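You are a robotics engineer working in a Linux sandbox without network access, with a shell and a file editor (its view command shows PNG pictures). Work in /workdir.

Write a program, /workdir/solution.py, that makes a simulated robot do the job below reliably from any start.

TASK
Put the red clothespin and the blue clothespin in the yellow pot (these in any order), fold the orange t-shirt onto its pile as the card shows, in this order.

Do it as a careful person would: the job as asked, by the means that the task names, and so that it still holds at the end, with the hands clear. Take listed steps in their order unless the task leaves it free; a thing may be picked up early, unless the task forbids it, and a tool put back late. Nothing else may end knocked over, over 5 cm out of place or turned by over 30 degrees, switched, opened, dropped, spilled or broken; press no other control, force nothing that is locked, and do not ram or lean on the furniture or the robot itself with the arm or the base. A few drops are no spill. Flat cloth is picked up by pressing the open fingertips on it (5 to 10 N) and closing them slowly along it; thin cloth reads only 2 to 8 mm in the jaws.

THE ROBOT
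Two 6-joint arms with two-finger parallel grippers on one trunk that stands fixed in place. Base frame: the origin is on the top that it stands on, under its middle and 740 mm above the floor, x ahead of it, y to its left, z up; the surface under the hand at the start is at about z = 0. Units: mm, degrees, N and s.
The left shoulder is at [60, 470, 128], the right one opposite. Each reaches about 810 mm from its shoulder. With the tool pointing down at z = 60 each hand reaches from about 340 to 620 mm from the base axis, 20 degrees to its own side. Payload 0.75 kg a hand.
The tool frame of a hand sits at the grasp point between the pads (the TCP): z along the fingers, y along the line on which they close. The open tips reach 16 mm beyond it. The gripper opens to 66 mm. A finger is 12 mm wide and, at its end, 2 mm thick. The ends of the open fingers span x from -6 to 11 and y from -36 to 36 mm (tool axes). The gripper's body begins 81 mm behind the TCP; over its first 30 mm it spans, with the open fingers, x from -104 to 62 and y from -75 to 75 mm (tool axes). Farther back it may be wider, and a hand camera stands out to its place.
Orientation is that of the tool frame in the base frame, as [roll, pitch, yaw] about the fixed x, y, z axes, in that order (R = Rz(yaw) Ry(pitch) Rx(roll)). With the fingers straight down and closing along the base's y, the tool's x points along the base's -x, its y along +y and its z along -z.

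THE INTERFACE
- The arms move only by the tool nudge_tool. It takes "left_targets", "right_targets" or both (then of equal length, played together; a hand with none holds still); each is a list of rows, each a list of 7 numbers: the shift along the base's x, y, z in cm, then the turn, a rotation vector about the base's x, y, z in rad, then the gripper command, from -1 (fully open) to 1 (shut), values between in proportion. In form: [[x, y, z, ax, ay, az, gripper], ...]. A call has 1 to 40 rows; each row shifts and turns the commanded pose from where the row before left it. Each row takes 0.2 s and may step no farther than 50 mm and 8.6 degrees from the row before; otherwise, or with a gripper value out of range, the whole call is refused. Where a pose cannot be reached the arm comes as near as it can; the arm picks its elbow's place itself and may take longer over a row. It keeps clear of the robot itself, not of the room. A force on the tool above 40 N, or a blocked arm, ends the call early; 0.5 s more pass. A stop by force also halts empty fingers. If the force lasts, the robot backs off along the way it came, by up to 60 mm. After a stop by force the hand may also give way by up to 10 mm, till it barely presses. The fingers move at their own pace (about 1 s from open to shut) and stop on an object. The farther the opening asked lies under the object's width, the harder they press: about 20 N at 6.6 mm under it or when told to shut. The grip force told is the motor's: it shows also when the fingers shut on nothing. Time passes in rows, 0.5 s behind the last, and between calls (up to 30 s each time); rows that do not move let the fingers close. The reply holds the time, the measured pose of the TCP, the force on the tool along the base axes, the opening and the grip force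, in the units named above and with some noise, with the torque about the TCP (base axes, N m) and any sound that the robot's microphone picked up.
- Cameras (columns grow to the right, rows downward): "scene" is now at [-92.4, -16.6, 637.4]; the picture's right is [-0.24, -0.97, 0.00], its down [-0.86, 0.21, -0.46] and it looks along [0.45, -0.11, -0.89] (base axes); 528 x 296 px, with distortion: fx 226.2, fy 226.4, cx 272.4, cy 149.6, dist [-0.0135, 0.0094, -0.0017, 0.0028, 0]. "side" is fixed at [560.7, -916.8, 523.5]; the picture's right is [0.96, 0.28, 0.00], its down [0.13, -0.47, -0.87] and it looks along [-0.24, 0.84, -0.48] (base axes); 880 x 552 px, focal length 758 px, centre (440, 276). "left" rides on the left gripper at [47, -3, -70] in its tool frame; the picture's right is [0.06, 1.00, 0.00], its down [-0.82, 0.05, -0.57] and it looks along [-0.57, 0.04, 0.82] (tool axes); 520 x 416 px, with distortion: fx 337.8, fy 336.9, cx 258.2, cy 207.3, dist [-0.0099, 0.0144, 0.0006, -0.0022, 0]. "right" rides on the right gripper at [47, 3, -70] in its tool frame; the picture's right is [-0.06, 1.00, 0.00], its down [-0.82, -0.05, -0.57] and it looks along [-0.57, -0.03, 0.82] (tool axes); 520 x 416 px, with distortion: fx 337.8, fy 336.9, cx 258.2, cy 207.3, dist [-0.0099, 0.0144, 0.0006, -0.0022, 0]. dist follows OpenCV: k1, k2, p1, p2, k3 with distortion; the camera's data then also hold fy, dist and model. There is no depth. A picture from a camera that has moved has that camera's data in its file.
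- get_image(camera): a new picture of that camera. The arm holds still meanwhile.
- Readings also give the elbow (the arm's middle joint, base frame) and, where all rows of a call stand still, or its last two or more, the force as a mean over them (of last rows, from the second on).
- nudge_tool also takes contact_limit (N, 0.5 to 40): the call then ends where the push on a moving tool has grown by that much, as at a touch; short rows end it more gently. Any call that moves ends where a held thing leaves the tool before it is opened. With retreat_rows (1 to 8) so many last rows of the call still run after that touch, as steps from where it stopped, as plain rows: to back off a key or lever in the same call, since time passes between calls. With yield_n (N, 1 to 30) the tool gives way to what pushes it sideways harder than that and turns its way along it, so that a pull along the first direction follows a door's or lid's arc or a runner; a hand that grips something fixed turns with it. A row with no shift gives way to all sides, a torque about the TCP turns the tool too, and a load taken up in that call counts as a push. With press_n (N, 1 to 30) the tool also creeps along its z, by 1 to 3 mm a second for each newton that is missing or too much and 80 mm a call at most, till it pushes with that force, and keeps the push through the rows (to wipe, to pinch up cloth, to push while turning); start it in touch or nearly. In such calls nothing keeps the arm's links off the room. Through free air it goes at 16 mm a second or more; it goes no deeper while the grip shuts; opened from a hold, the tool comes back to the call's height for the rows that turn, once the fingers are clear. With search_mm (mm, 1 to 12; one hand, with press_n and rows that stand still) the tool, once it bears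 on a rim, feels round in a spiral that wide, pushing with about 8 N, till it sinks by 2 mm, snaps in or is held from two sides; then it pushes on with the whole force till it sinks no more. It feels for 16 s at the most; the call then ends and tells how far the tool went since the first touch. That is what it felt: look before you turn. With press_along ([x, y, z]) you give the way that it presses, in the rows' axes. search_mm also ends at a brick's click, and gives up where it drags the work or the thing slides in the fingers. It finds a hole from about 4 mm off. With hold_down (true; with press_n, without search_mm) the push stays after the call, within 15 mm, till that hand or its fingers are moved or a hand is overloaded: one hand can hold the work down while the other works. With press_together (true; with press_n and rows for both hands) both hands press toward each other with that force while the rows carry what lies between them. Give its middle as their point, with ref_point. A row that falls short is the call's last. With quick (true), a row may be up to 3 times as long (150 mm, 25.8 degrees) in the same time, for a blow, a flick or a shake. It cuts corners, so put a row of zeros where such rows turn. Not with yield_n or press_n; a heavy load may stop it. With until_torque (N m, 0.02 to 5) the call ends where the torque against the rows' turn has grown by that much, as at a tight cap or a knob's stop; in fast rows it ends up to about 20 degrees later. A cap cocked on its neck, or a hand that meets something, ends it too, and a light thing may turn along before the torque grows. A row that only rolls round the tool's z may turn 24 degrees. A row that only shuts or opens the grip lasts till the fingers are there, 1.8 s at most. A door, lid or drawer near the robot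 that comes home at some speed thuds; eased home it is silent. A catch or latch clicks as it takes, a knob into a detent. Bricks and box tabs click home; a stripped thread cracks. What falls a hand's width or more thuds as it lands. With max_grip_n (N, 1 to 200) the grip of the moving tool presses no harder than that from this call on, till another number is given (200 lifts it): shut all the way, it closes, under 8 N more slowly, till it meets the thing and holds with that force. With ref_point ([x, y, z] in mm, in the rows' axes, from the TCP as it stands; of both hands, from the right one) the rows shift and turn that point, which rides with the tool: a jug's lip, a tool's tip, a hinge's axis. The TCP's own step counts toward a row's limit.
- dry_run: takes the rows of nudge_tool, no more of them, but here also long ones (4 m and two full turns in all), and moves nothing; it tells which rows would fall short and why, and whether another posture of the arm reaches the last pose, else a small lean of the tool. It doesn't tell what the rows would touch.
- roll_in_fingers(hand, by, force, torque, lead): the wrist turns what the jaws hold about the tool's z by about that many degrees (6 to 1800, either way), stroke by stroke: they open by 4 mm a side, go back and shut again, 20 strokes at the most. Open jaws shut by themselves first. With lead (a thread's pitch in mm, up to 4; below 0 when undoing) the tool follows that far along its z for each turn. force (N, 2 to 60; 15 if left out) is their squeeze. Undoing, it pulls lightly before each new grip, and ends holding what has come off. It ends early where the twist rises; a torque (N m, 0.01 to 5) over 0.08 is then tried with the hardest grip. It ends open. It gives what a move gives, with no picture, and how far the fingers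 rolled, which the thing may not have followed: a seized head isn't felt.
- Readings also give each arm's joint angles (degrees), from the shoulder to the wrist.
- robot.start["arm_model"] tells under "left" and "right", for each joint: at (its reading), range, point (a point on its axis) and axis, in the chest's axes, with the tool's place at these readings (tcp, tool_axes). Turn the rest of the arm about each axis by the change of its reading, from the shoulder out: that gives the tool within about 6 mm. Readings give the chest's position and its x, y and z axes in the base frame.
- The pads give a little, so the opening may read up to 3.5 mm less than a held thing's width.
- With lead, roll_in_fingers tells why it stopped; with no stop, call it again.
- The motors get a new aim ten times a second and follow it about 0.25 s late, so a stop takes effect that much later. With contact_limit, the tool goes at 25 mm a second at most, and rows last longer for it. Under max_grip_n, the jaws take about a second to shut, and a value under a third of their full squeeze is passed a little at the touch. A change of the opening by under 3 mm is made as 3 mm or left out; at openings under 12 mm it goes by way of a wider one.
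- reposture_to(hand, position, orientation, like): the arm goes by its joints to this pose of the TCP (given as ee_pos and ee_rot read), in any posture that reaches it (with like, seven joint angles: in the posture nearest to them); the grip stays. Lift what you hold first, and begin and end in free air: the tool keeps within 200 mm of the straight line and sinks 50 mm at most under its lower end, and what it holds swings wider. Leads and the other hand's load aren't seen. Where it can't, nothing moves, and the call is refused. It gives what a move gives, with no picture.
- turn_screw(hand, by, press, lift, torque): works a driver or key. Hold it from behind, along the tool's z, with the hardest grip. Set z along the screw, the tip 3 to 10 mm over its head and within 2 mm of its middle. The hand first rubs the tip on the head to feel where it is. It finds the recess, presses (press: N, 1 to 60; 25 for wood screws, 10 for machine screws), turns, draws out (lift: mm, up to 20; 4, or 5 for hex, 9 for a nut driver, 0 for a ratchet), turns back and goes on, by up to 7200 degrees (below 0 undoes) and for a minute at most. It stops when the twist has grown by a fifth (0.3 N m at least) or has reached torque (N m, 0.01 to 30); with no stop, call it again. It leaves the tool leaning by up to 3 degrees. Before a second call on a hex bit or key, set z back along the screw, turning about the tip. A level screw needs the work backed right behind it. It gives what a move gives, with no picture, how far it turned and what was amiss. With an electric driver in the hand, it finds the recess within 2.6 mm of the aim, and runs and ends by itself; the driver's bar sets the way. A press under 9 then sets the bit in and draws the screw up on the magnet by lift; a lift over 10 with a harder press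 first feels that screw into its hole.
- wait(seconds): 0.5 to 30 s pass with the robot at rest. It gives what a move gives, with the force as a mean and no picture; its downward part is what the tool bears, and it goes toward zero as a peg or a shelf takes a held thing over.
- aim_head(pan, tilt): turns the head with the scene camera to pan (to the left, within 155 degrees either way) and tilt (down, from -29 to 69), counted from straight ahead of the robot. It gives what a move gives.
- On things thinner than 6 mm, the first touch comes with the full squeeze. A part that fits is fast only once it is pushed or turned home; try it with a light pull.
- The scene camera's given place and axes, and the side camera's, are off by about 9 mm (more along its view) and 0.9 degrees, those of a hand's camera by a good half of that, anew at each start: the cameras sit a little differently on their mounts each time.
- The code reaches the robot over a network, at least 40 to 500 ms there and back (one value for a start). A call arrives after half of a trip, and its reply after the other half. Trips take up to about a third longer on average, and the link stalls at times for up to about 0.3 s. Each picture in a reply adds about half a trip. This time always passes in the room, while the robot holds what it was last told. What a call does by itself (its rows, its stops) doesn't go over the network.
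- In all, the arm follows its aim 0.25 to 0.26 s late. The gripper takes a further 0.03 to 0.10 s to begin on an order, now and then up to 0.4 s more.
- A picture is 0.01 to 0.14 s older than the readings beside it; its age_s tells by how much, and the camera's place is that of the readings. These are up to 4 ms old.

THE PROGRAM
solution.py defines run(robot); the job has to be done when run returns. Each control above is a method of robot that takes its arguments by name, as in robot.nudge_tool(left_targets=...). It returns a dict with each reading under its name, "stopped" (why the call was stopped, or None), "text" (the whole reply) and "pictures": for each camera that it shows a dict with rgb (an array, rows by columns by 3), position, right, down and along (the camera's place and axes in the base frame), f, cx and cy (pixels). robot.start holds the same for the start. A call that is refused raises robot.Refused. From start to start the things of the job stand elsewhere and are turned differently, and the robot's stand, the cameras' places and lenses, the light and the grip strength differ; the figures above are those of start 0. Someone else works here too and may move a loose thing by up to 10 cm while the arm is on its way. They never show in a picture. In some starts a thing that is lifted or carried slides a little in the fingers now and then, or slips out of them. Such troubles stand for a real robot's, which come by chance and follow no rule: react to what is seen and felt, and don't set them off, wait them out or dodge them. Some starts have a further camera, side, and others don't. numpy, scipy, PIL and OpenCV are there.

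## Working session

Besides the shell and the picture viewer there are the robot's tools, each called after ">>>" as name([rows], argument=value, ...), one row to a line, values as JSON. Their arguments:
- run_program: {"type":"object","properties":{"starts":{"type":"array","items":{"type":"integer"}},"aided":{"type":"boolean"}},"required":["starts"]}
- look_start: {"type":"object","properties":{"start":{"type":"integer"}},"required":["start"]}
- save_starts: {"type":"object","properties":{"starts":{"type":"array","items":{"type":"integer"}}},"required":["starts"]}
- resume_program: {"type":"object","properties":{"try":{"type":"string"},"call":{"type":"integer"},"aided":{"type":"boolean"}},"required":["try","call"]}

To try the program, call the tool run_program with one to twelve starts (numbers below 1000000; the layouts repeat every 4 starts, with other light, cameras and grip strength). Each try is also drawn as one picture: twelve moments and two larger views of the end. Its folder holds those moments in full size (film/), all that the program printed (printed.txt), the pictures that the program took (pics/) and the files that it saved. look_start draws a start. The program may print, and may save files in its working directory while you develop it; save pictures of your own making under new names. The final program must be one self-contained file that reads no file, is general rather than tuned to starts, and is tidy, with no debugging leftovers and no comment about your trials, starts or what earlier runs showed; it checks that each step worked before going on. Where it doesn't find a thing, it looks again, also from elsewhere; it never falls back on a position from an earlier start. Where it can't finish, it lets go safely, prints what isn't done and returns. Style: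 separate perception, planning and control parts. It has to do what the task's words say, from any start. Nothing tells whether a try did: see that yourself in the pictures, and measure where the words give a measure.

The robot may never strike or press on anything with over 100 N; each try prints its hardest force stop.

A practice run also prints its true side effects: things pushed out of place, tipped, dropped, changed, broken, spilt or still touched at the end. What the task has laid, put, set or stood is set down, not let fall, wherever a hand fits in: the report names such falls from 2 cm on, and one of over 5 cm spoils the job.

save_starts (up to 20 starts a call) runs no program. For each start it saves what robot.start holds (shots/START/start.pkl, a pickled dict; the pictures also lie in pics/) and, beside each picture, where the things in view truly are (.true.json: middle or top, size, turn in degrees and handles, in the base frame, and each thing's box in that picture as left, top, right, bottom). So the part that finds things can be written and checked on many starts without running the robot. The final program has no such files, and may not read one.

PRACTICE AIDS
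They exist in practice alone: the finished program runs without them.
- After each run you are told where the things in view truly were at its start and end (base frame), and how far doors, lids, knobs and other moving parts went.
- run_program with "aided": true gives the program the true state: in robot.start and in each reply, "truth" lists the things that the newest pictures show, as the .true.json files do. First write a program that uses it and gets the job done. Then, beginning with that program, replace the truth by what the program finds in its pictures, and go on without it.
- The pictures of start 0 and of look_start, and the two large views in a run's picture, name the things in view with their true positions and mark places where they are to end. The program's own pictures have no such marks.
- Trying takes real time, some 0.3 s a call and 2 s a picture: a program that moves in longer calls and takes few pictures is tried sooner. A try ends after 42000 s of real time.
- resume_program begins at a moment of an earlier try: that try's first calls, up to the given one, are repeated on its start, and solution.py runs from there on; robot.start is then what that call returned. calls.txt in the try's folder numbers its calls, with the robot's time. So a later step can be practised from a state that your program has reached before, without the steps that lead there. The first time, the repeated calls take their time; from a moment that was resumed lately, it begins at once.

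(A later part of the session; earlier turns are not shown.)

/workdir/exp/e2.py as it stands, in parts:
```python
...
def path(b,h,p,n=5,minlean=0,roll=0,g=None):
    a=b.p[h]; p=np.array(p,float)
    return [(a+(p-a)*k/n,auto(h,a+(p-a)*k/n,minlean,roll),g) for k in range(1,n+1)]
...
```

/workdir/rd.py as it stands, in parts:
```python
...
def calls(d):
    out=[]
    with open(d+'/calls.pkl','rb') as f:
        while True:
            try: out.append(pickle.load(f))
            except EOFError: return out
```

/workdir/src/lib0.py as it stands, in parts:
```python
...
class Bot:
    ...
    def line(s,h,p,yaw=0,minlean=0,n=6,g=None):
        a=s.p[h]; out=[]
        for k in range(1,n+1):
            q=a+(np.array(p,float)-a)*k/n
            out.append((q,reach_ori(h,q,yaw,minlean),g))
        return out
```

View /workdir/tmp/a.png

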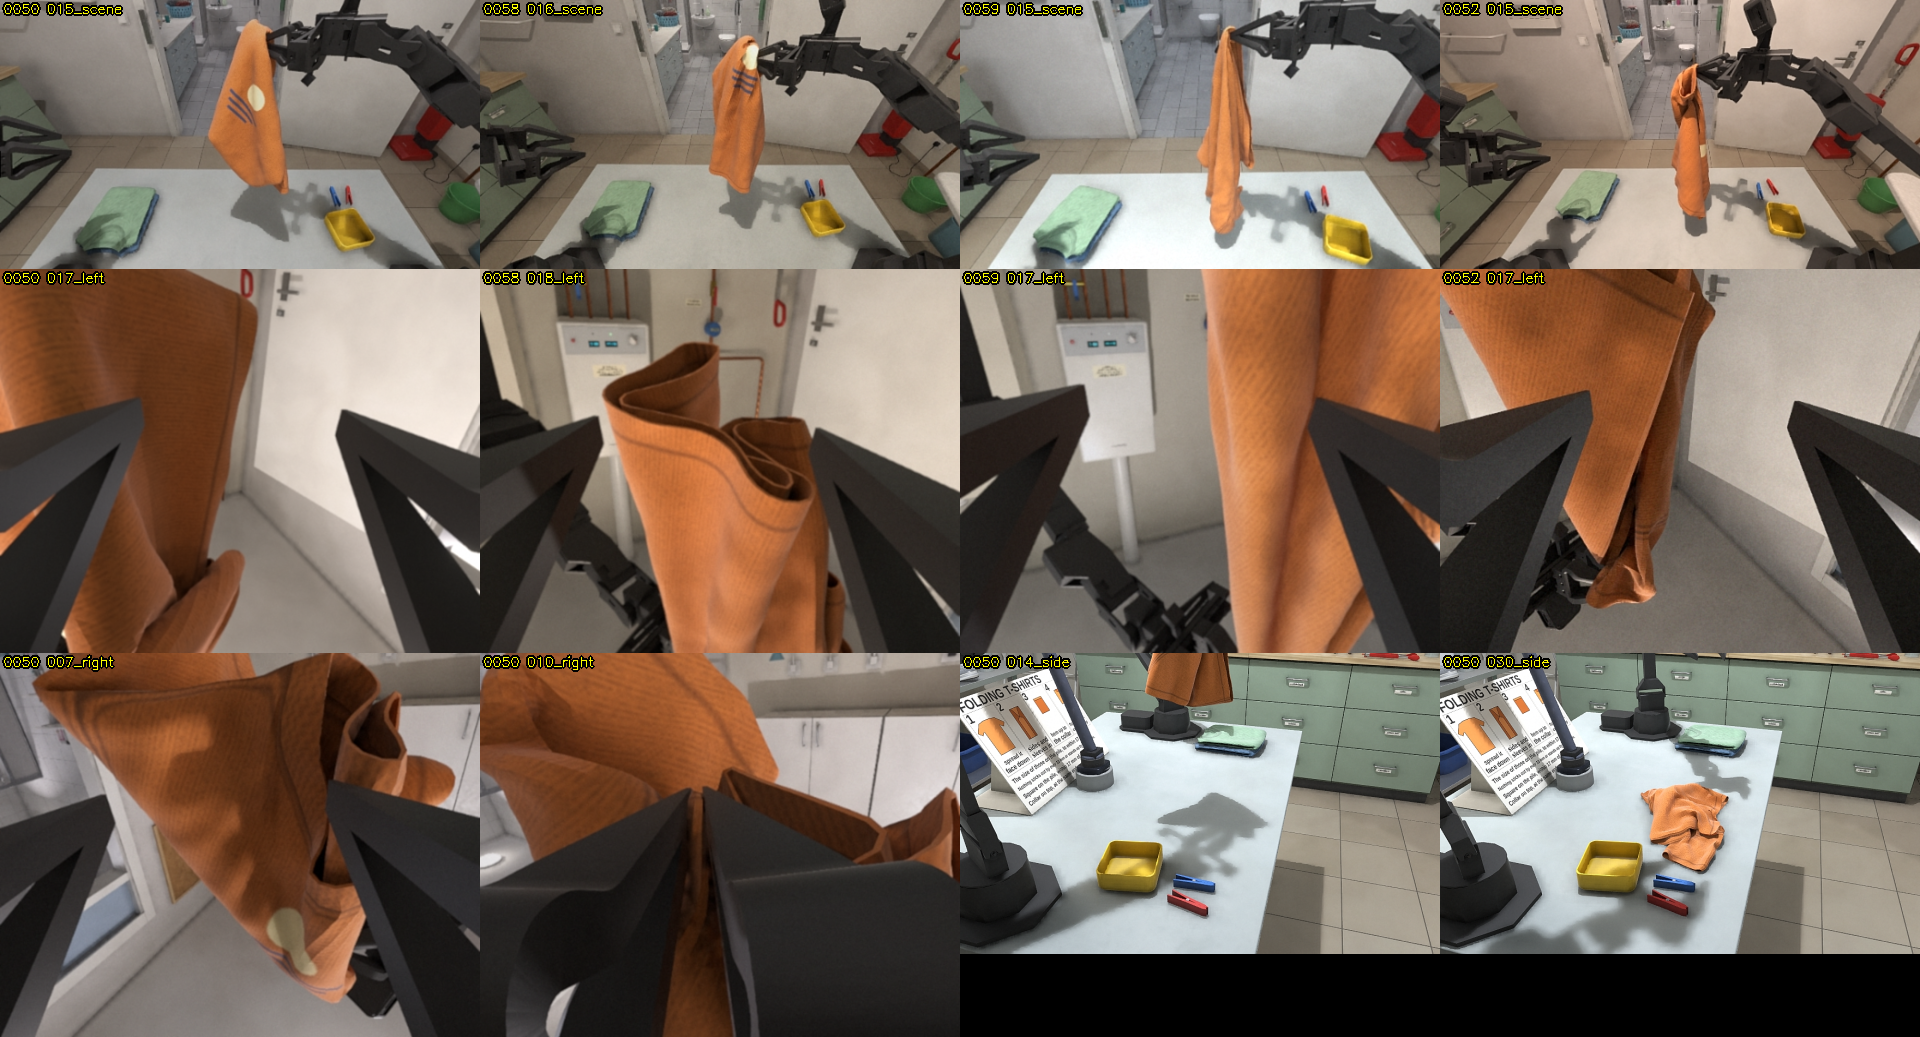

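View /workdir/tmp/a.png

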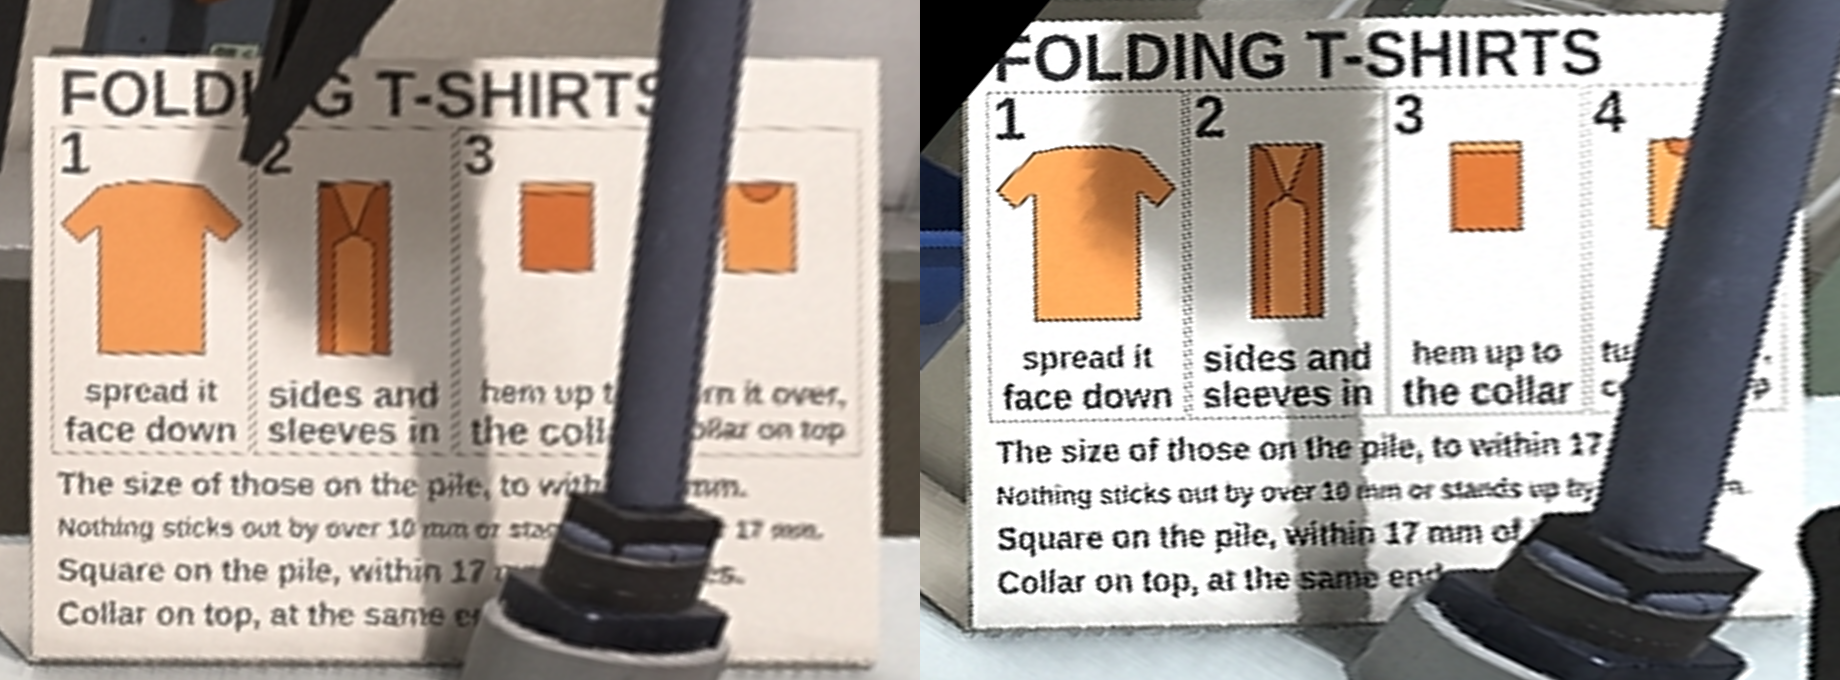

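```bash
cd /workdir/sim; cat > mesh.py <<'EOF'
import numpy as np, cv2
from scipy.spatial import Delaunay
# half outline (u across, v from hem), mm
HALF = np.array([(0,0),(140,0),(140,322),(190,294),(229,343),(138,429),(58,450),(0,446)],float)
OPEN = [True,False,False,True,False,False,True]     # is the edge after each point an opening
SCOOP = 52.
def build(step=15., half=None):
    H = HALF if half is None else half
    poly = np.vstack([H, (H[1:-1]*[-1,1])[::-1]]); op = OPEN+OPEN[::-1]
    pts=[]; seam=[]
    for i in range(len(poly)):
        a,b=poly[i],poly[(i+1)%len(poly)]; n=max(1,round(np.linalg.norm(b-a)/step))
        for k in range(n):
            pts.append(a+(b-a)*k/n); seam.append((not op[i]) or (k==0 and not op[i-1]))
    nw,top=H[6]
    for t in np.linspace(0,np.pi,13)[1:-1]: pts.append(np.array([nw*np.cos(t),top-SCOOP*np.sin(t)])); seam.append(False)
    fixed=np.array(pts); nb=len(pts); pc=poly.astype('f').reshape(-1,1,2)
    for j,v in enumerate(np.arange(step*.866,460,step*.866)):
        for u in (np.arange(-30,31)+.5*(j%2))*step:
            if cv2.pointPolygonTest(pc,(float(u),float(v)),True)>step*.55 and np.linalg.norm(fixed-[u,v],axis=1).min()>step*.6:
                pts.append(np.array([u,v])); seam.append(False)
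    P=np.array(pts); seam=np.array(seam)
    for it in range(6):
        F=Delaunay(P).simplices
        c=P[F].mean(1); e1=P[F[:,1]]-P[F[:,0]]; e2=P[F[:,2]]-P[F[:,0]]; ar=e1[:,0]*e2[:,1]-e1[:,1]*e2[:,0]
        F[ar<0]=F[ar<0][:,::-1]
        F=F[np.array([cv2.pointPolygonTest(pc,(float(x),float(y)),True)>.5 for x,y in c])&(abs(ar)>5)]
        if it<5:
            acc=np.zeros_like(P); w=np.zeros(len(P))
            for k in range(3): np.add.at(acc,F[:,k],P[F].mean(1)); np.add.at(w,F[:,k],1)
            P[nb:]=(acc/np.maximum(w,1)[:,None])[nb:]
    c=P[F].mean(1); front=F[(c[:,0]/nw)**2+((c[:,1]-top)/SCOOP)**2>1]
    n=len(P); idx=np.where(seam,np.arange(n),np.arange(n)+n)
    T=np.vstack([F[:,::-1],idx[front]]); panel=np.r_[np.zeros(len(F)),np.ones(len(front))].astype(int)   # 1 = front, its normal +z when face up
    UV=np.vstack([P,P]); side=np.r_[np.where(seam,0,-1),np.ones(n)].astype(int)
    used=np.unique(T); m=-np.ones(2*n,int); m[used]=np.arange(len(used))
    return UV[used],side[used],m[T],panel,poly
if __name__=='__main__':
    UV,side,T,panel,poly=build(); print(len(UV),len(T))
EOF
cat > cloth.py <<'EOF'
import numpy as np, os, sys
sys.path.insert(0,os.path.dirname(__file__))
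import jit, mesh
STEP=float(os.environ.get('STEP',15))
UV,SIDE,TRI,PANEL,POLY=mesh.build(STEP)
N=len(UV); NT=len(TRI); NK=256; DT=1/1500.; SUB=10
f4=lambda *s: np.zeros((*s,4),'f'); i4=lambda *s: np.zeros(s,'i4')
X=f4(N+NK); X0=f4(N+NK); V=f4(N+NK); ACC=f4(N); KT=f4(NK); KON=i4(NK)
U=f4(N); U[:,:2]=UV; SD=SIDE.astype('i4'); T=np.ascontiguousarray(TRI,'i4'); PN=(PANEL*2-1).astype('i4')
area=np.abs(np.linalg.det(UV[T[:,1:]]-UV[T[:,:1]]))/2
M=np.zeros(N); np.add.at(M,T.ravel(),np.repeat(area/3,3)); M=np.maximum(M,M.mean()*.6)
W=np.zeros(N+NK,'f'); W[:N]=1/M
ed={}
for t,(a,b,c) in enumerate(T):
    for p,q,r in ((a,b,c),(b,c,a),(c,a,b)): ed.setdefault((min(p,q),max(p,q)),[]).append((r,t))
def spread(rows):
    # order constraints so that neighbours in the list share no vertex
    col=[]; used=[set() for _ in range(N)]
    for r in rows:
        k=0
        while any(k in used[v] for v in r): k+=1
        col.append(k); [used[v].add(k) for v in r]
    return np.argsort(col,kind='stable')
E=np.array(list(ed),'i4'); E=np.ascontiguousarray(E[spread(E)]); NE=len(E)
EL=np.linalg.norm(UV[E[:,0]]-UV[E[:,1]],axis=1).astype('f')
EW=(W[E]/W[E].sum(1,keepdims=True)).astype('f')
bi=[];bk=[];bs=[];sm=[]
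def cot(a,b): return (a@b)/abs(a[0]*b[1]-a[1]*b[0])
for (p,q),l in ed.items():
    if len(l)<2: continue
    (r,t0),(s,t1)=l
    x0,x1,x2,x3=UV[[p,q,r,s]]; e0=x1-x0
    c01,c02,c03,c04=cot(e0,x2-x0),cot(e0,x3-x0),cot(-e0,x2-x1),cot(-e0,x3-x1)
    bi.append((p,q,r,s)); bk.append((c03+c04,c01+c02,-c01-c03,-c02-c04)); bs.append(1/(area[t0]+area[t1])); sm.append(PANEL[t0]!=PANEL[t1])
o=spread(bi); BI=np.array(bi,'i4')[o].copy(); BK=np.array(bk,'f')[o].copy(); BS=np.array(bs)[o]; SM=np.array(sm)[o]; NB=len(BI); BC=f4(NB)
PAR=np.zeros(16,'f')   # 0 h,1 mu cloth,2 mu table,3 air damp,4 compress,5 edge x,6 viscosity,7 finger mu
def params(c=20.,h=2.2,mu=.5,mut=.5,damp=2.5,comp=.25,seam=0.,visc=.02):
    PAR[:5]=h,mu,mut,damp,comp; PAR[6]=visc; PAR[7]=.6
    k=9810*c**3*BS*np.where(SM,seam,1.)*DT*DT
    BC[:]=BK*W[BI]*(k/(1+k*(BK**2*W[BI]).sum(1)))[:,None]
params(); PAR[5]=480
BOX=f4(6,5); NBOX=i4(1)       # centre, 3 axes, half sizes
MAXC=60000; CI=i4(MAXC,4); CB=f4(MAXC); CN=f4(MAXC); NC=i4(1); CS=np.zeros(MAXC,'f')
PREV=i4(N+NK,12); NPREV=i4(N+NK); TMP=i4(12)
MAXP=400; PI=i4(MAXP,3); PB=f4(MAXP); P0=f4(MAXP); P1=f4(MAXP); NP=i4(1)
HS=8192; HEAD=i4(HS+1); CELL=i4(N+NK); ORD=i4(N+NK); CELLS=12.
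CAND=i4(MAXC,2); SGN=i4(N+NK,12); NSGN=i4(N+NK)
def _hash(i:'i',j:'i',k:'i')->'i':
    return ((i&31)+((j&15)<<5)+((k&15)<<9))
def broad():
    h=PAR[0]; tt=DT*SUB*1.3
    for i in range(HS+1): HEAD[i]=0
    for i in range(N+NK):
        c=HS
        if i<N or KON[max(i-N,0)]>0:
            p=X[i]*(1/CELLS)+400.0
            c=_hash(int(p.x),int(p.y),int(p.z))
        CELL[i]=c; HEAD[c]+=1; NSGN[i]=0
    for i in range(1,HS+1): HEAD[i]+=HEAD[i-1]
    for i in range(N+NK):
        HEAD[CELL[i]]-=1; ORD[HEAD[CELL[i]]]=i
    n=0
    for t in range(NT):
        a=T[t,0]; b=T[t,1]; c=T[t,2]; xa=X[a]; e1=X[b]-xa; e2=X[c]-xa
        vt=(V[a]+V[b]+V[c])*0.33333
        m=h+1.0+min(norm(vt)*tt,4.0)
        lo=xa+min(min(e1,e2),vec())-m; hi=xa+max(max(e1,e2),vec())+m
        nn=cross(e1,e2); l2=dot(nn,nn)+1e-6; nr=nn*(1/sqrt(l2)); g1=cross(e2,nn)*(1/l2); g2=cross(nn,e1)*(1/l2)
        l=lo*(1/CELLS)+400.0; u=hi*(1/CELLS)+400.0
        for k in range(int(l.z),int(u.z)+1):
            for j in range(int(l.y),int(u.y)+1):
                for i in range(int(l.x),int(u.x)+1):
                    q=_hash(i,j,k)
                    for s in range(HEAD[q],HEAD[q+1]):
                        v=ORD[s]; r=X[v]-xa; d=dot(r,nr); b1=dot(r,g1); b2=dot(r,g2); b0=1-b1-b2
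                        if min(min(b1,b2),b0)>-0.09 and abs(d)<h+6 and v!=a and v!=b and v!=c:
                            if abs(d)<h+0.8+abs(dot(V[v]-vt,nr))*tt and n<MAXC and NSGN[v]<12:
                                sg=1 if d>0 else -1
                                if abs(d)<h:
                                    for z in range(NPREV[v]):
                                        if (PREV[v,z]>>1)==t: sg=(PREV[v,z]&1)*2-1
                                b0=max(b0,0.0); b1=max(b1,0.0); b2=max(b2,0.0); w=1/(b0+b1+b2); b0*=w; b1*=w; b2*=w
                                hh=h
                                if v<N:
                                    du=norm(U[a]*b0+U[b]*b1+U[c]*b2-U[v])
                                    if SD[v]*PN[t]>=0:
                                        if du<7: continue
                                    elif du<8 and abs(d)<h*1.3: sg=-1
                                    if SD[v]*PN[t]<0 and du<20:
                                        hh=h*(1.0-0.8*(b0*(SD[a]==0)+b1*(SD[b]==0)+b2*(SD[c]==0)))
                                else: hh=h*0.5+1.0
                                SGN[v,NSGN[v]]=t*2+(sg>0); NSGN[v]+=1
                                CI[n,0]=v; CI[n,1]=a; CI[n,2]=b; CI[n,3]=c
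                                CB[n]=vec(b0,b1,b2,1/(W[v]+W[a]*b0*b0+W[b]*b1*b1+W[c]*b2*b2)); CN[n]=nr*sg; CS[n]=hh
                                n+=1
    NC[0]=n
    for i in range(N+NK):
        NPREV[i]=NSGN[i]
        for z in range(NSGN[i]): PREV[i,z]=SGN[i,z]
def _slide(p:'v',p0:'v',n:'v',d:'f',mu:'f')->'v':
    r=p-p0; r=r-n*dot(r,n)
    return p+n*d-r*min(1.0,mu*d/(norm(r)+1e-9))
def run(frames:'i'):
    tot=frames*SUB; h=PAR[0]; comp=PAR[4]; hh=h*0.5
    for k in range(NK): V[N+k]=(KT[k]-X[N+k])*(1/(DT*tot))
    for st in range(tot):
        if st%SUB==0:
            for k in range(NE):
                a=E[k,0]; b=E[k,1]; dv=(V[b]-V[a])*PAR[6]
                V[a]+=dv; V[b]-=dv
            broad()
        dm=1-PAR[3]*DT
        for i in range(N):
            X0[i]=X[i]; X[i]+=(V[i]*dm+(ACC[i]+vec(0,0,-9810))*DT)*DT
        for i in range(N,N+NK):
            X0[i]=X[i]; X[i]+=V[i]*DT
        for k in range(NB):
            a=BI[k,0]; b=BI[k,1]; c=BI[k,2]; d=BI[k,3]; xa=X[a]; xb=X[b]; xc=X[c]; xd=X[d]
            r=(xb-xa)*BK[k,1]+(xc-xa)*BK[k,2]+(xd-xa)*BK[k,3]
            X[a]=xa-r*BC[k,0]; X[b]=xb-r*BC[k,1]; X[c]=xc-r*BC[k,2]; X[d]=xd-r*BC[k,3]
        for k in range(NE):
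            a=E[k,0]; b=E[k,1]; r=X[b]-X[a]; s=1-EL[k]/(norm(r)+1e-6)
            r=r*max(s,s*comp)
            X[a]+=r*EW[k,0]; X[b]-=r*EW[k,1]
        for k in range(NP[0]):
            a=PI[k,0]; b=PI[k,1]; c=PI[k,2]; w=PB[k]
            r=(P0[k]+(P1[k]-P0[k])*((st+1)/tot)-X[a]*w.x-X[b]*w.y-X[c]*w.z)*(w.w/dot(w,w))
            r=r*min(1.0,1.5/(norm(r)+1e-6))
            X[a]+=r*w.x; X[b]+=r*w.y; X[c]+=r*w.z
        for k in range(NC[0]):
            v=CI[k,0]; a=CI[k,1]; b=CI[k,2]; c=CI[k,3]; w=CB[k]; n=CN[k]
            r=X[v]-X[a]*w.x-X[b]*w.y-X[c]*w.z; pen=min(CS[k]-dot(r,n),0.35)
            if pen>0:
                r=r-(X0[v]-X0[a]*w.x-X0[b]*w.y-X0[c]*w.z); r=r-n*dot(r,n)
                r=(n*pen-r*min(1.0,PAR[1]*pen/(norm(r)+1e-9)))*w.w
                X[v]+=r*W[v]; X[a]-=r*(W[a]*w.x); X[b]-=r*(W[b]*w.y); X[c]-=r*(W[c]*w.z)
        for i in range(N):
            p=X[i]
            if p.z<95:
                if p.z<hh and p.z>-30 and p.x<PAR[5]+3:
                    if p.x<PAR[5]-5: p=_slide(p,X0[i],vec(0,0,1),hh-p.z,PAR[2])
                    else:
                        r=vec(p.x-PAR[5]+5,0,max(p.z+8-hh,0.0)); s=norm(r)+1e-6
                        if s<8: p=_slide(p,X0[i],r*(1/s),8-s,PAR[2])
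                if p.x<48 and abs(p.y)<48:
                    s=sqrt(p.x*p.x+p.y*p.y)+1e-6
                    if s<48: p=_slide(p,X0[i],vec(p.x/s,p.y/s,0),min(48-s,1.0),0.3)
            for k in range(NBOX[0]):
                r=p-BOX[k,0]
                if dot(r,r)<BOX[k,4,3]:
                    x=dot(r,BOX[k,1]); y=dot(r,BOX[k,2]); z=dot(r,BOX[k,3])
                    px=BOX[k,4,0]+hh-abs(x); py=BOX[k,4,1]+hh-abs(y); pz=BOX[k,4,2]+hh-abs(z); s=min(min(px,py),pz)
                    if s>0:
                        n=BOX[k,3]*(1.0 if z>0 else -1.0)
                        if s==px: n=BOX[k,1]*(1.0 if x>0 else -1.0)
                        elif s==py: n=BOX[k,2]*(1.0 if y>0 else -1.0)
                        p=_slide(p,X0[i],n,min(s,1.0),BOX[k,0,3])
            p=p*vec(1,1,1,0); X[i]=p; r=(p-X0[i])*(1/DT); V[i]=r*min(1.0,2500.0/(norm(r)+1e-3))
RAYT=i4(64); RAYB=f4(64)
def ray(ox:'f',oy:'f',oz:'f',dx:'f',dy:'f',dz:'f',ln:'f')->'i':
    o=vec(ox,oy,oz); d=vec(dx,dy,dz); n=0
    for t in range(NT):
        a=X[T[t,0]]; s=o-a
        if dot(s,s)>(ln+30)*(ln+30): continue
        e1=X[T[t,1]]-a; e2=X[T[t,2]]-a; p=cross(d,e2); det=dot(e1,p)
        if abs(det)<1e-6: continue
        u=dot(s,p)/det; q=cross(s,e1); v=dot(d,q)/det; z=dot(e2,q)/det
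        if u>=0 and v>=0 and u+v<=1 and z>=0 and z<=ln and n<64:
            RAYT[n]=t; RAYB[n]=vec(1-u-v,u,v,z); n+=1
    return n
def raster(P:'pv',F:'pi',nf:'i',w:'i',h:'i',ID:'pi',B:'pv'):
    """P: (col,row,1/depth); B: barycentrics and 1/depth (must be zeroed)"""
    for t in range(nf):
        a=P[F[3*t]]; b=P[F[3*t+1]]; c=P[F[3*t+2]]
        if min(min(a.z,b.z),c.z)<=0: continue
        det=(b.x-a.x)*(c.y-a.y)-(b.y-a.y)*(c.x-a.x)
        if abs(det)<1e-9: continue
        lo=max(min(min(a,b),c),vec()); hi=min(max(max(a,b),c),vec(w-1,h-1))
        if lo.x>hi.x or lo.y>hi.y: continue
        for y in range(int(lo.y),int(hi.y)+1):
            for x in range(int(lo.x),int(hi.x)+1):
                u=((x-a.x)*(c.y-a.y)-(y-a.y)*(c.x-a.x))/det; v=((b.x-a.x)*(y-a.y)-(b.y-a.y)*(x-a.x))/det
                if u>=0 and v>=0 and u+v<=1:
                    p=(1-u-v)*a.z; q=u*b.z; r=v*c.z; z=p+q+r
                    if z>B[y*w+x].w:
                        B[y*w+x]=vec(p/z,q/z,r/z,z); ID[y*w+x]=t
J=jit.compile(_hash,broad,_slide,run,ray,raster)
def hits(o,d,ln):
    n=J.ray(*map(float,o),*map(float,d),float(ln)); return RAYT[:n].copy(),RAYB[:n].copy()
def flat(x=260,y=0,yaw=90,up=True,z=0):
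    a=np.radians(yaw); s=1 if up else -1
    u=UV[:,0]*s; v=UV[:,1]-225     # yaw = direction from hem to collar
    X[:N,0]=x+v*np.cos(a)+u*np.sin(a); X[:N,1]=y+v*np.sin(a)-u*np.cos(a); X[:N,2]=z+PAR[0]*(1+.5*SIDE*s); V[:]=0; NPREV[:]=0; NP[0]=0
def vid(u,v,side=None):
    d=np.linalg.norm(UV-[u,v],axis=1)
    if side is not None: d=d+1e3*(SIDE*side<0)
    return int(d.argmin())
KEYS=[vid(*p) for p in (POLY[1],POLY[-1],POLY[4],POLY[-4],POLY[7])]
if __name__=='__main__':
    import time
    flat(); t=time.time(); J.run(150); print(N,time.time()-t,NC,X[:N,2].max())
    for key in (KEYS[0],KEYS[2],vid(0,250)):
        flat(); PI[0]=key; PB[0]=(1,0,0,1); NP[0]=1; P1[0]=X[key]; t=time.time()
        for k in range(200):
            P0[0]=P1[0]
            if k<140: P1[0,2]+=4
            J.run(3)
        print(time.time()-t,NC,(P1[0,2]-X[KEYS,2]).round(),np.ptp(X[:N,:3],axis=0),np.abs(V[:N]).max())
EOF
python3 cloth.py; STEP=18 python3 cloth.py
```

```text
1376 0.1882340908050537 [7477] 3.3303878
0.7936928272247314 [7288] [434. 561. 562. 561. 561.] [457.68176 449.9392  128.08513] 0.7324219
0.7867038249969482 [7298] [561. 561. 431. 561. 561.] [373.4959  449.6961  129.93806] 1.1901855
0.7768533229827881 [7371] [560. 560. 561. 560. 560.] [455.76428  448.1825    27.706131] 0.091552734
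968 0.11747169494628906 [5140] 3.2944388
0.49324584007263184 [5091] [415. 561. 561. 561. 561.] [457.70767 450.03052 146.23503] 1.241684
0.4950587749481201 [5104] [561. 561. 400. 561. 552.] [367.5831  449.4878  161.23622] 1.6479492
0.5098240375518799 [4624] [559. 559. 560. 560. 560.] [451.40088 442.60822  44.25018] 0.16021729
```

```bash
cd /workdir/sim; sed -i 's|r=r\*min(1.0,1.5/(norm(r)+1e-6))|r=r*min(1.0,8.0/(norm(r)+1e-6))|; s|DT=1/1500.; SUB=10|DT=1/2000.; SUB=10|' cloth.py; sed -i 's/J.run(3)/J.run(4)/' cloth.py; python3 cloth.py
cat > render.py <<'EOF'
import numpy as np, cv2, cloth as C
def texture():
    """albedo factor over (u,v) at 1 mm, per panel; u in -240..240, v in -5..460"""
    out=[]
    H=C.mesh.HALF; px=lambda p,s: (int((p[0]*s+240)*16),int((p[1]+5)*16))
    for front in (0,1):
        t=np.ones((470,480,3),'f')*np.array([1,.47,.2],'f')
        k=np.zeros((470,480),np.uint8)
        for s in (1,-1):
            ln=lambda a,b,w=1,c=255: cv2.line(k,px(a,s),px(b,s),c,w,cv2.LINE_AA,4)
            ln((0,12),(140,12),2,170)
            d=(H[5]-H[4])/np.linalg.norm(H[5]-H[4]); ln(H[3]+d*12,H[4]+d*12,2,170)
            ln(H[2],H[5],2,170); ln(H[2]+(7,0),H[5]+(7,-6),2,170)
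            cv2.ellipse(k,(240,455),(72,66 if front else 18),0,0,360,170,2,cv2.LINE_AA)
        t*=1-.4*k[...,None]/255
        if front:
            cv2.circle(t,(240,335),26,(1,.95,.75),-1)
            u=np.arange(-45,46)
            for v in (295,280,265): cv2.polylines(t,[np.c_[u+240,v+4*np.sin(u/9)].astype('i4')],False,(.25,.25,.45),6)
        out.append(t)
    return np.vstack(out)
TEX=texture()
BOXF=np.array([[0,1,3],[0,3,2],[4,6,7],[4,7,5],[0,4,5],[0,5,1],[2,3,7],[2,7,6],[0,2,6],[0,6,4],[1,5,7],[1,7,3]])
SG=np.array([[i,j,k] for i in (-1,1) for j in (-1,1) for k in (-1,1)],float)
def box(c,R,half,col): return (np.asarray(c)+(SG*half)@np.asarray(R).T,BOXF,col)
def beam(a,b,w,col):
    d=np.asarray(b,float)-a; n=np.linalg.norm(d); z=d/n; x=np.cross(z,[.01,.02,1]); x/=np.linalg.norm(x)
    return box((np.asarray(a)+b)/2,np.c_[x,np.cross(z,x),z],(w,w,n/2),col)
def zbuf(Q,F,w,h):
    P=np.zeros((len(Q),4),'f'); P[:,:3]=Q; ID=np.full((h,w),-1,'i4'); B=np.zeros((h,w,4),'f')
    C.J.raster(P,F,len(F),w,h,ID,B); return ID,B
def normals(X):
    fn=np.cross(X[C.T[:,1]]-X[C.T[:,0]],X[C.T[:,2]]-X[C.T[:,0]]); vn=np.zeros((2,C.N,3))
    for k in range(3): np.add.at(vn,(C.PANEL,C.T[:,k]),fn)
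    return vn/(np.linalg.norm(vn,axis=-1,keepdims=True)+1e-9)
def render(cam,things,light,rng,w,h,X=None,ss=2):
    X=C.X[:C.N,:3] if X is None else X
    Vs=[X]; Fs=[C.T]; col=[np.ones((C.NT,3))]; n=C.N
    for v,f,c in things: Vs.append(v); Fs.append(f+n); n+=len(v); col.append(np.tile(c,(len(f),1)))
    Vs=np.vstack(Vs); F=np.ascontiguousarray(np.vstack(Fs),'i4'); col=np.vstack(col).astype('f')
    q=(Vs-cam['position'])@np.c_[cam['right'],cam['down'],cam['along']]; z=np.where(q[:,2]>5,q[:,2],-1)
    ID,B=zbuf(np.c_[(q[:,0]/z*cam['f']+cam['cx']+.5)*ss-.5,(q[:,1]/z*cam['f']+cam['cy']+.5)*ss-.5,1/z],F,w*ss,h*ss)
    m=ID>=0; t=ID[m]; b=B[m][:,:3]; P=np.einsum('nk,nkd->nd',b,Vs.astype('f')[F[t]])
    fn=np.cross(Vs[F[:,1]]-Vs[F[:,0]],Vs[F[:,2]]-Vs[F[:,0]]); fn/=np.linalg.norm(fn,axis=1,keepdims=True)+1e-9
    nr=fn[t]; alb=col[t]; c=t<C.NT; tc=t[c]
    if c.any():
        nr[c]=np.einsum('nk,nkd->nd',b[c],normals(X)[C.PANEL[tc][:,None],C.T[tc]])
        uv=np.einsum('nk,nkd->nd',b[c],C.UV[C.T[tc]])
        outside=(fn[tc]*(cam['position']-P[c])).sum(1)>0
        alb[c]=TEX[(uv[:,1]+5.5).astype(int)+470*(C.PANEL[tc]*outside),(uv[:,0]+240.5).astype(int)]*.95
    nr*=np.sign((fn[t]*(cam['position']-P)).sum(1))[:,None]
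    l=np.asarray(light,float); l/=np.linalg.norm(l); e=np.cross(l,[0,1,0]); e/=np.linalg.norm(e); A=np.c_[e,np.cross(l,e),l]
    o=np.array([250,0,100]); s=(Vs-o)@A; _,SB=zbuf(np.c_[s[:,:2]/3+250,s[:,2]+2000],F,500,500)
    s=(P+nr*3-o)@A; i=np.clip((s[:,:2]/3+250.5).astype(int),0,499); lit=SB[i[:,1],i[:,0],3]<s[:,2]+2004
    sh=.55+.12*nr[:,2]+.38*np.maximum(nr@l,0)*lit
    im=np.empty((h*ss,w*ss,3),'f'); im[:]=(.55,.48,.42); im[m]=alb*sh[:,None]
    im=cv2.resize(im,(w,h),interpolation=cv2.INTER_AREA)
    return np.clip(im*255+rng.normal(0,2,im.shape),0,255).astype(np.uint8)
EOF
cd ..; python3 - <<'EOF'
# head camera kinematics from saved starts
import pickle,numpy as np,rd,json,glob
from scipy.spatial.transform import Rotation as R
A=[];B=[]
for f in sorted(glob.glob('runs/005_start0/pics/*scene.json'))[:8]+['runs/003_start0/pics/008_scene.json','runs/003_start0/pics/003_scene.json']+[f'shots/{i}/pics/000_scene.json' for i in range(1,20)]:
    c=json.load(open(f)); a=np.array(c['along']); pan=np.arctan2(a[1],a[0]); tilt=-np.arcsin(a[2])
    Rz=R.from_euler('z',pan).as_matrix(); Rt=R.from_euler('ZY',[pan,tilt]).as_matrix()
    A.append(np.c_[np.eye(3),Rt]); B.append(c['position'])
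x,res,*_=np.linalg.lstsq(np.vstack(A),np.hstack(B),rcond=None); print(x.round(1),np.abs(np.vstack(A)@x-np.hstack(B)).max())
# timing of calls
for s in (0,3,7):
    cs=rd.calls(f'runs/005_start{s}'); t=0;o=[];np_=0
    for n,_,name,kw,r,st in cs[:14]:
        if name=='get_image': np_+=1; continue
        o.append((name[:3],max([len(v) for v in kw.values() if isinstance(v,list)]+[0]),np_,round(r['time_s']-t,1))); t=r['time_s'];np_=0
    print(o)
EOF
```

```text
1376 0.17968487739562988 [7477] 3.3154712
0.9357781410217285 [2406] [  0. 245. 388. 497. 465.] [235.68619 147.70476 518.89105] 45.04394
1.0098884105682373 [2072] [404. 523.   0. 464. 239.] [204.58563 143.3775  522.98114] 29.907225
0.967576265335083 [1861] [272. 275. 208. 250. 173.] [252.29842 179.29893 274.9839 ] 55.313107
[-160.    -0.   716.9  102.7    0.    25. ] 0.3735007583270544
[('aim', 0, 0, 1.4), ('nud', 13, 0, 4.6), ('nud', 15, 0, 3.6), ('nud', 12, 1, 3.5), ('nud', 4, 2, 3.6), ('nud', 9, 1, 3.6), ('nud', 10, 0, 2.6), ('nud', 7, 2, 2.6)]
[('aim', 0, 0, 1.4), ('nud', 13, 0, 5.2), ('nud', 17, 0, 4.1), ('nud', 13, 1, 4.0), ('nud', 5, 2, 4.0), ('nud', 9, 1, 3.8), ('nud', 10, 0, 1.3), ('nud', 10, 2, 4.0)]
[('aim', 0, 0, 1.4), ('nud', 13, 0, 8.6), ('nud', 17, 0, 4.2), ('nud', 13, 1, 3.8), ('nud', 6, 2, 2.9), ('nud', 9, 1, 3.9), ('nud', 10, 0, 2.3), ('nud', 9, 2, 3.1)]
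```

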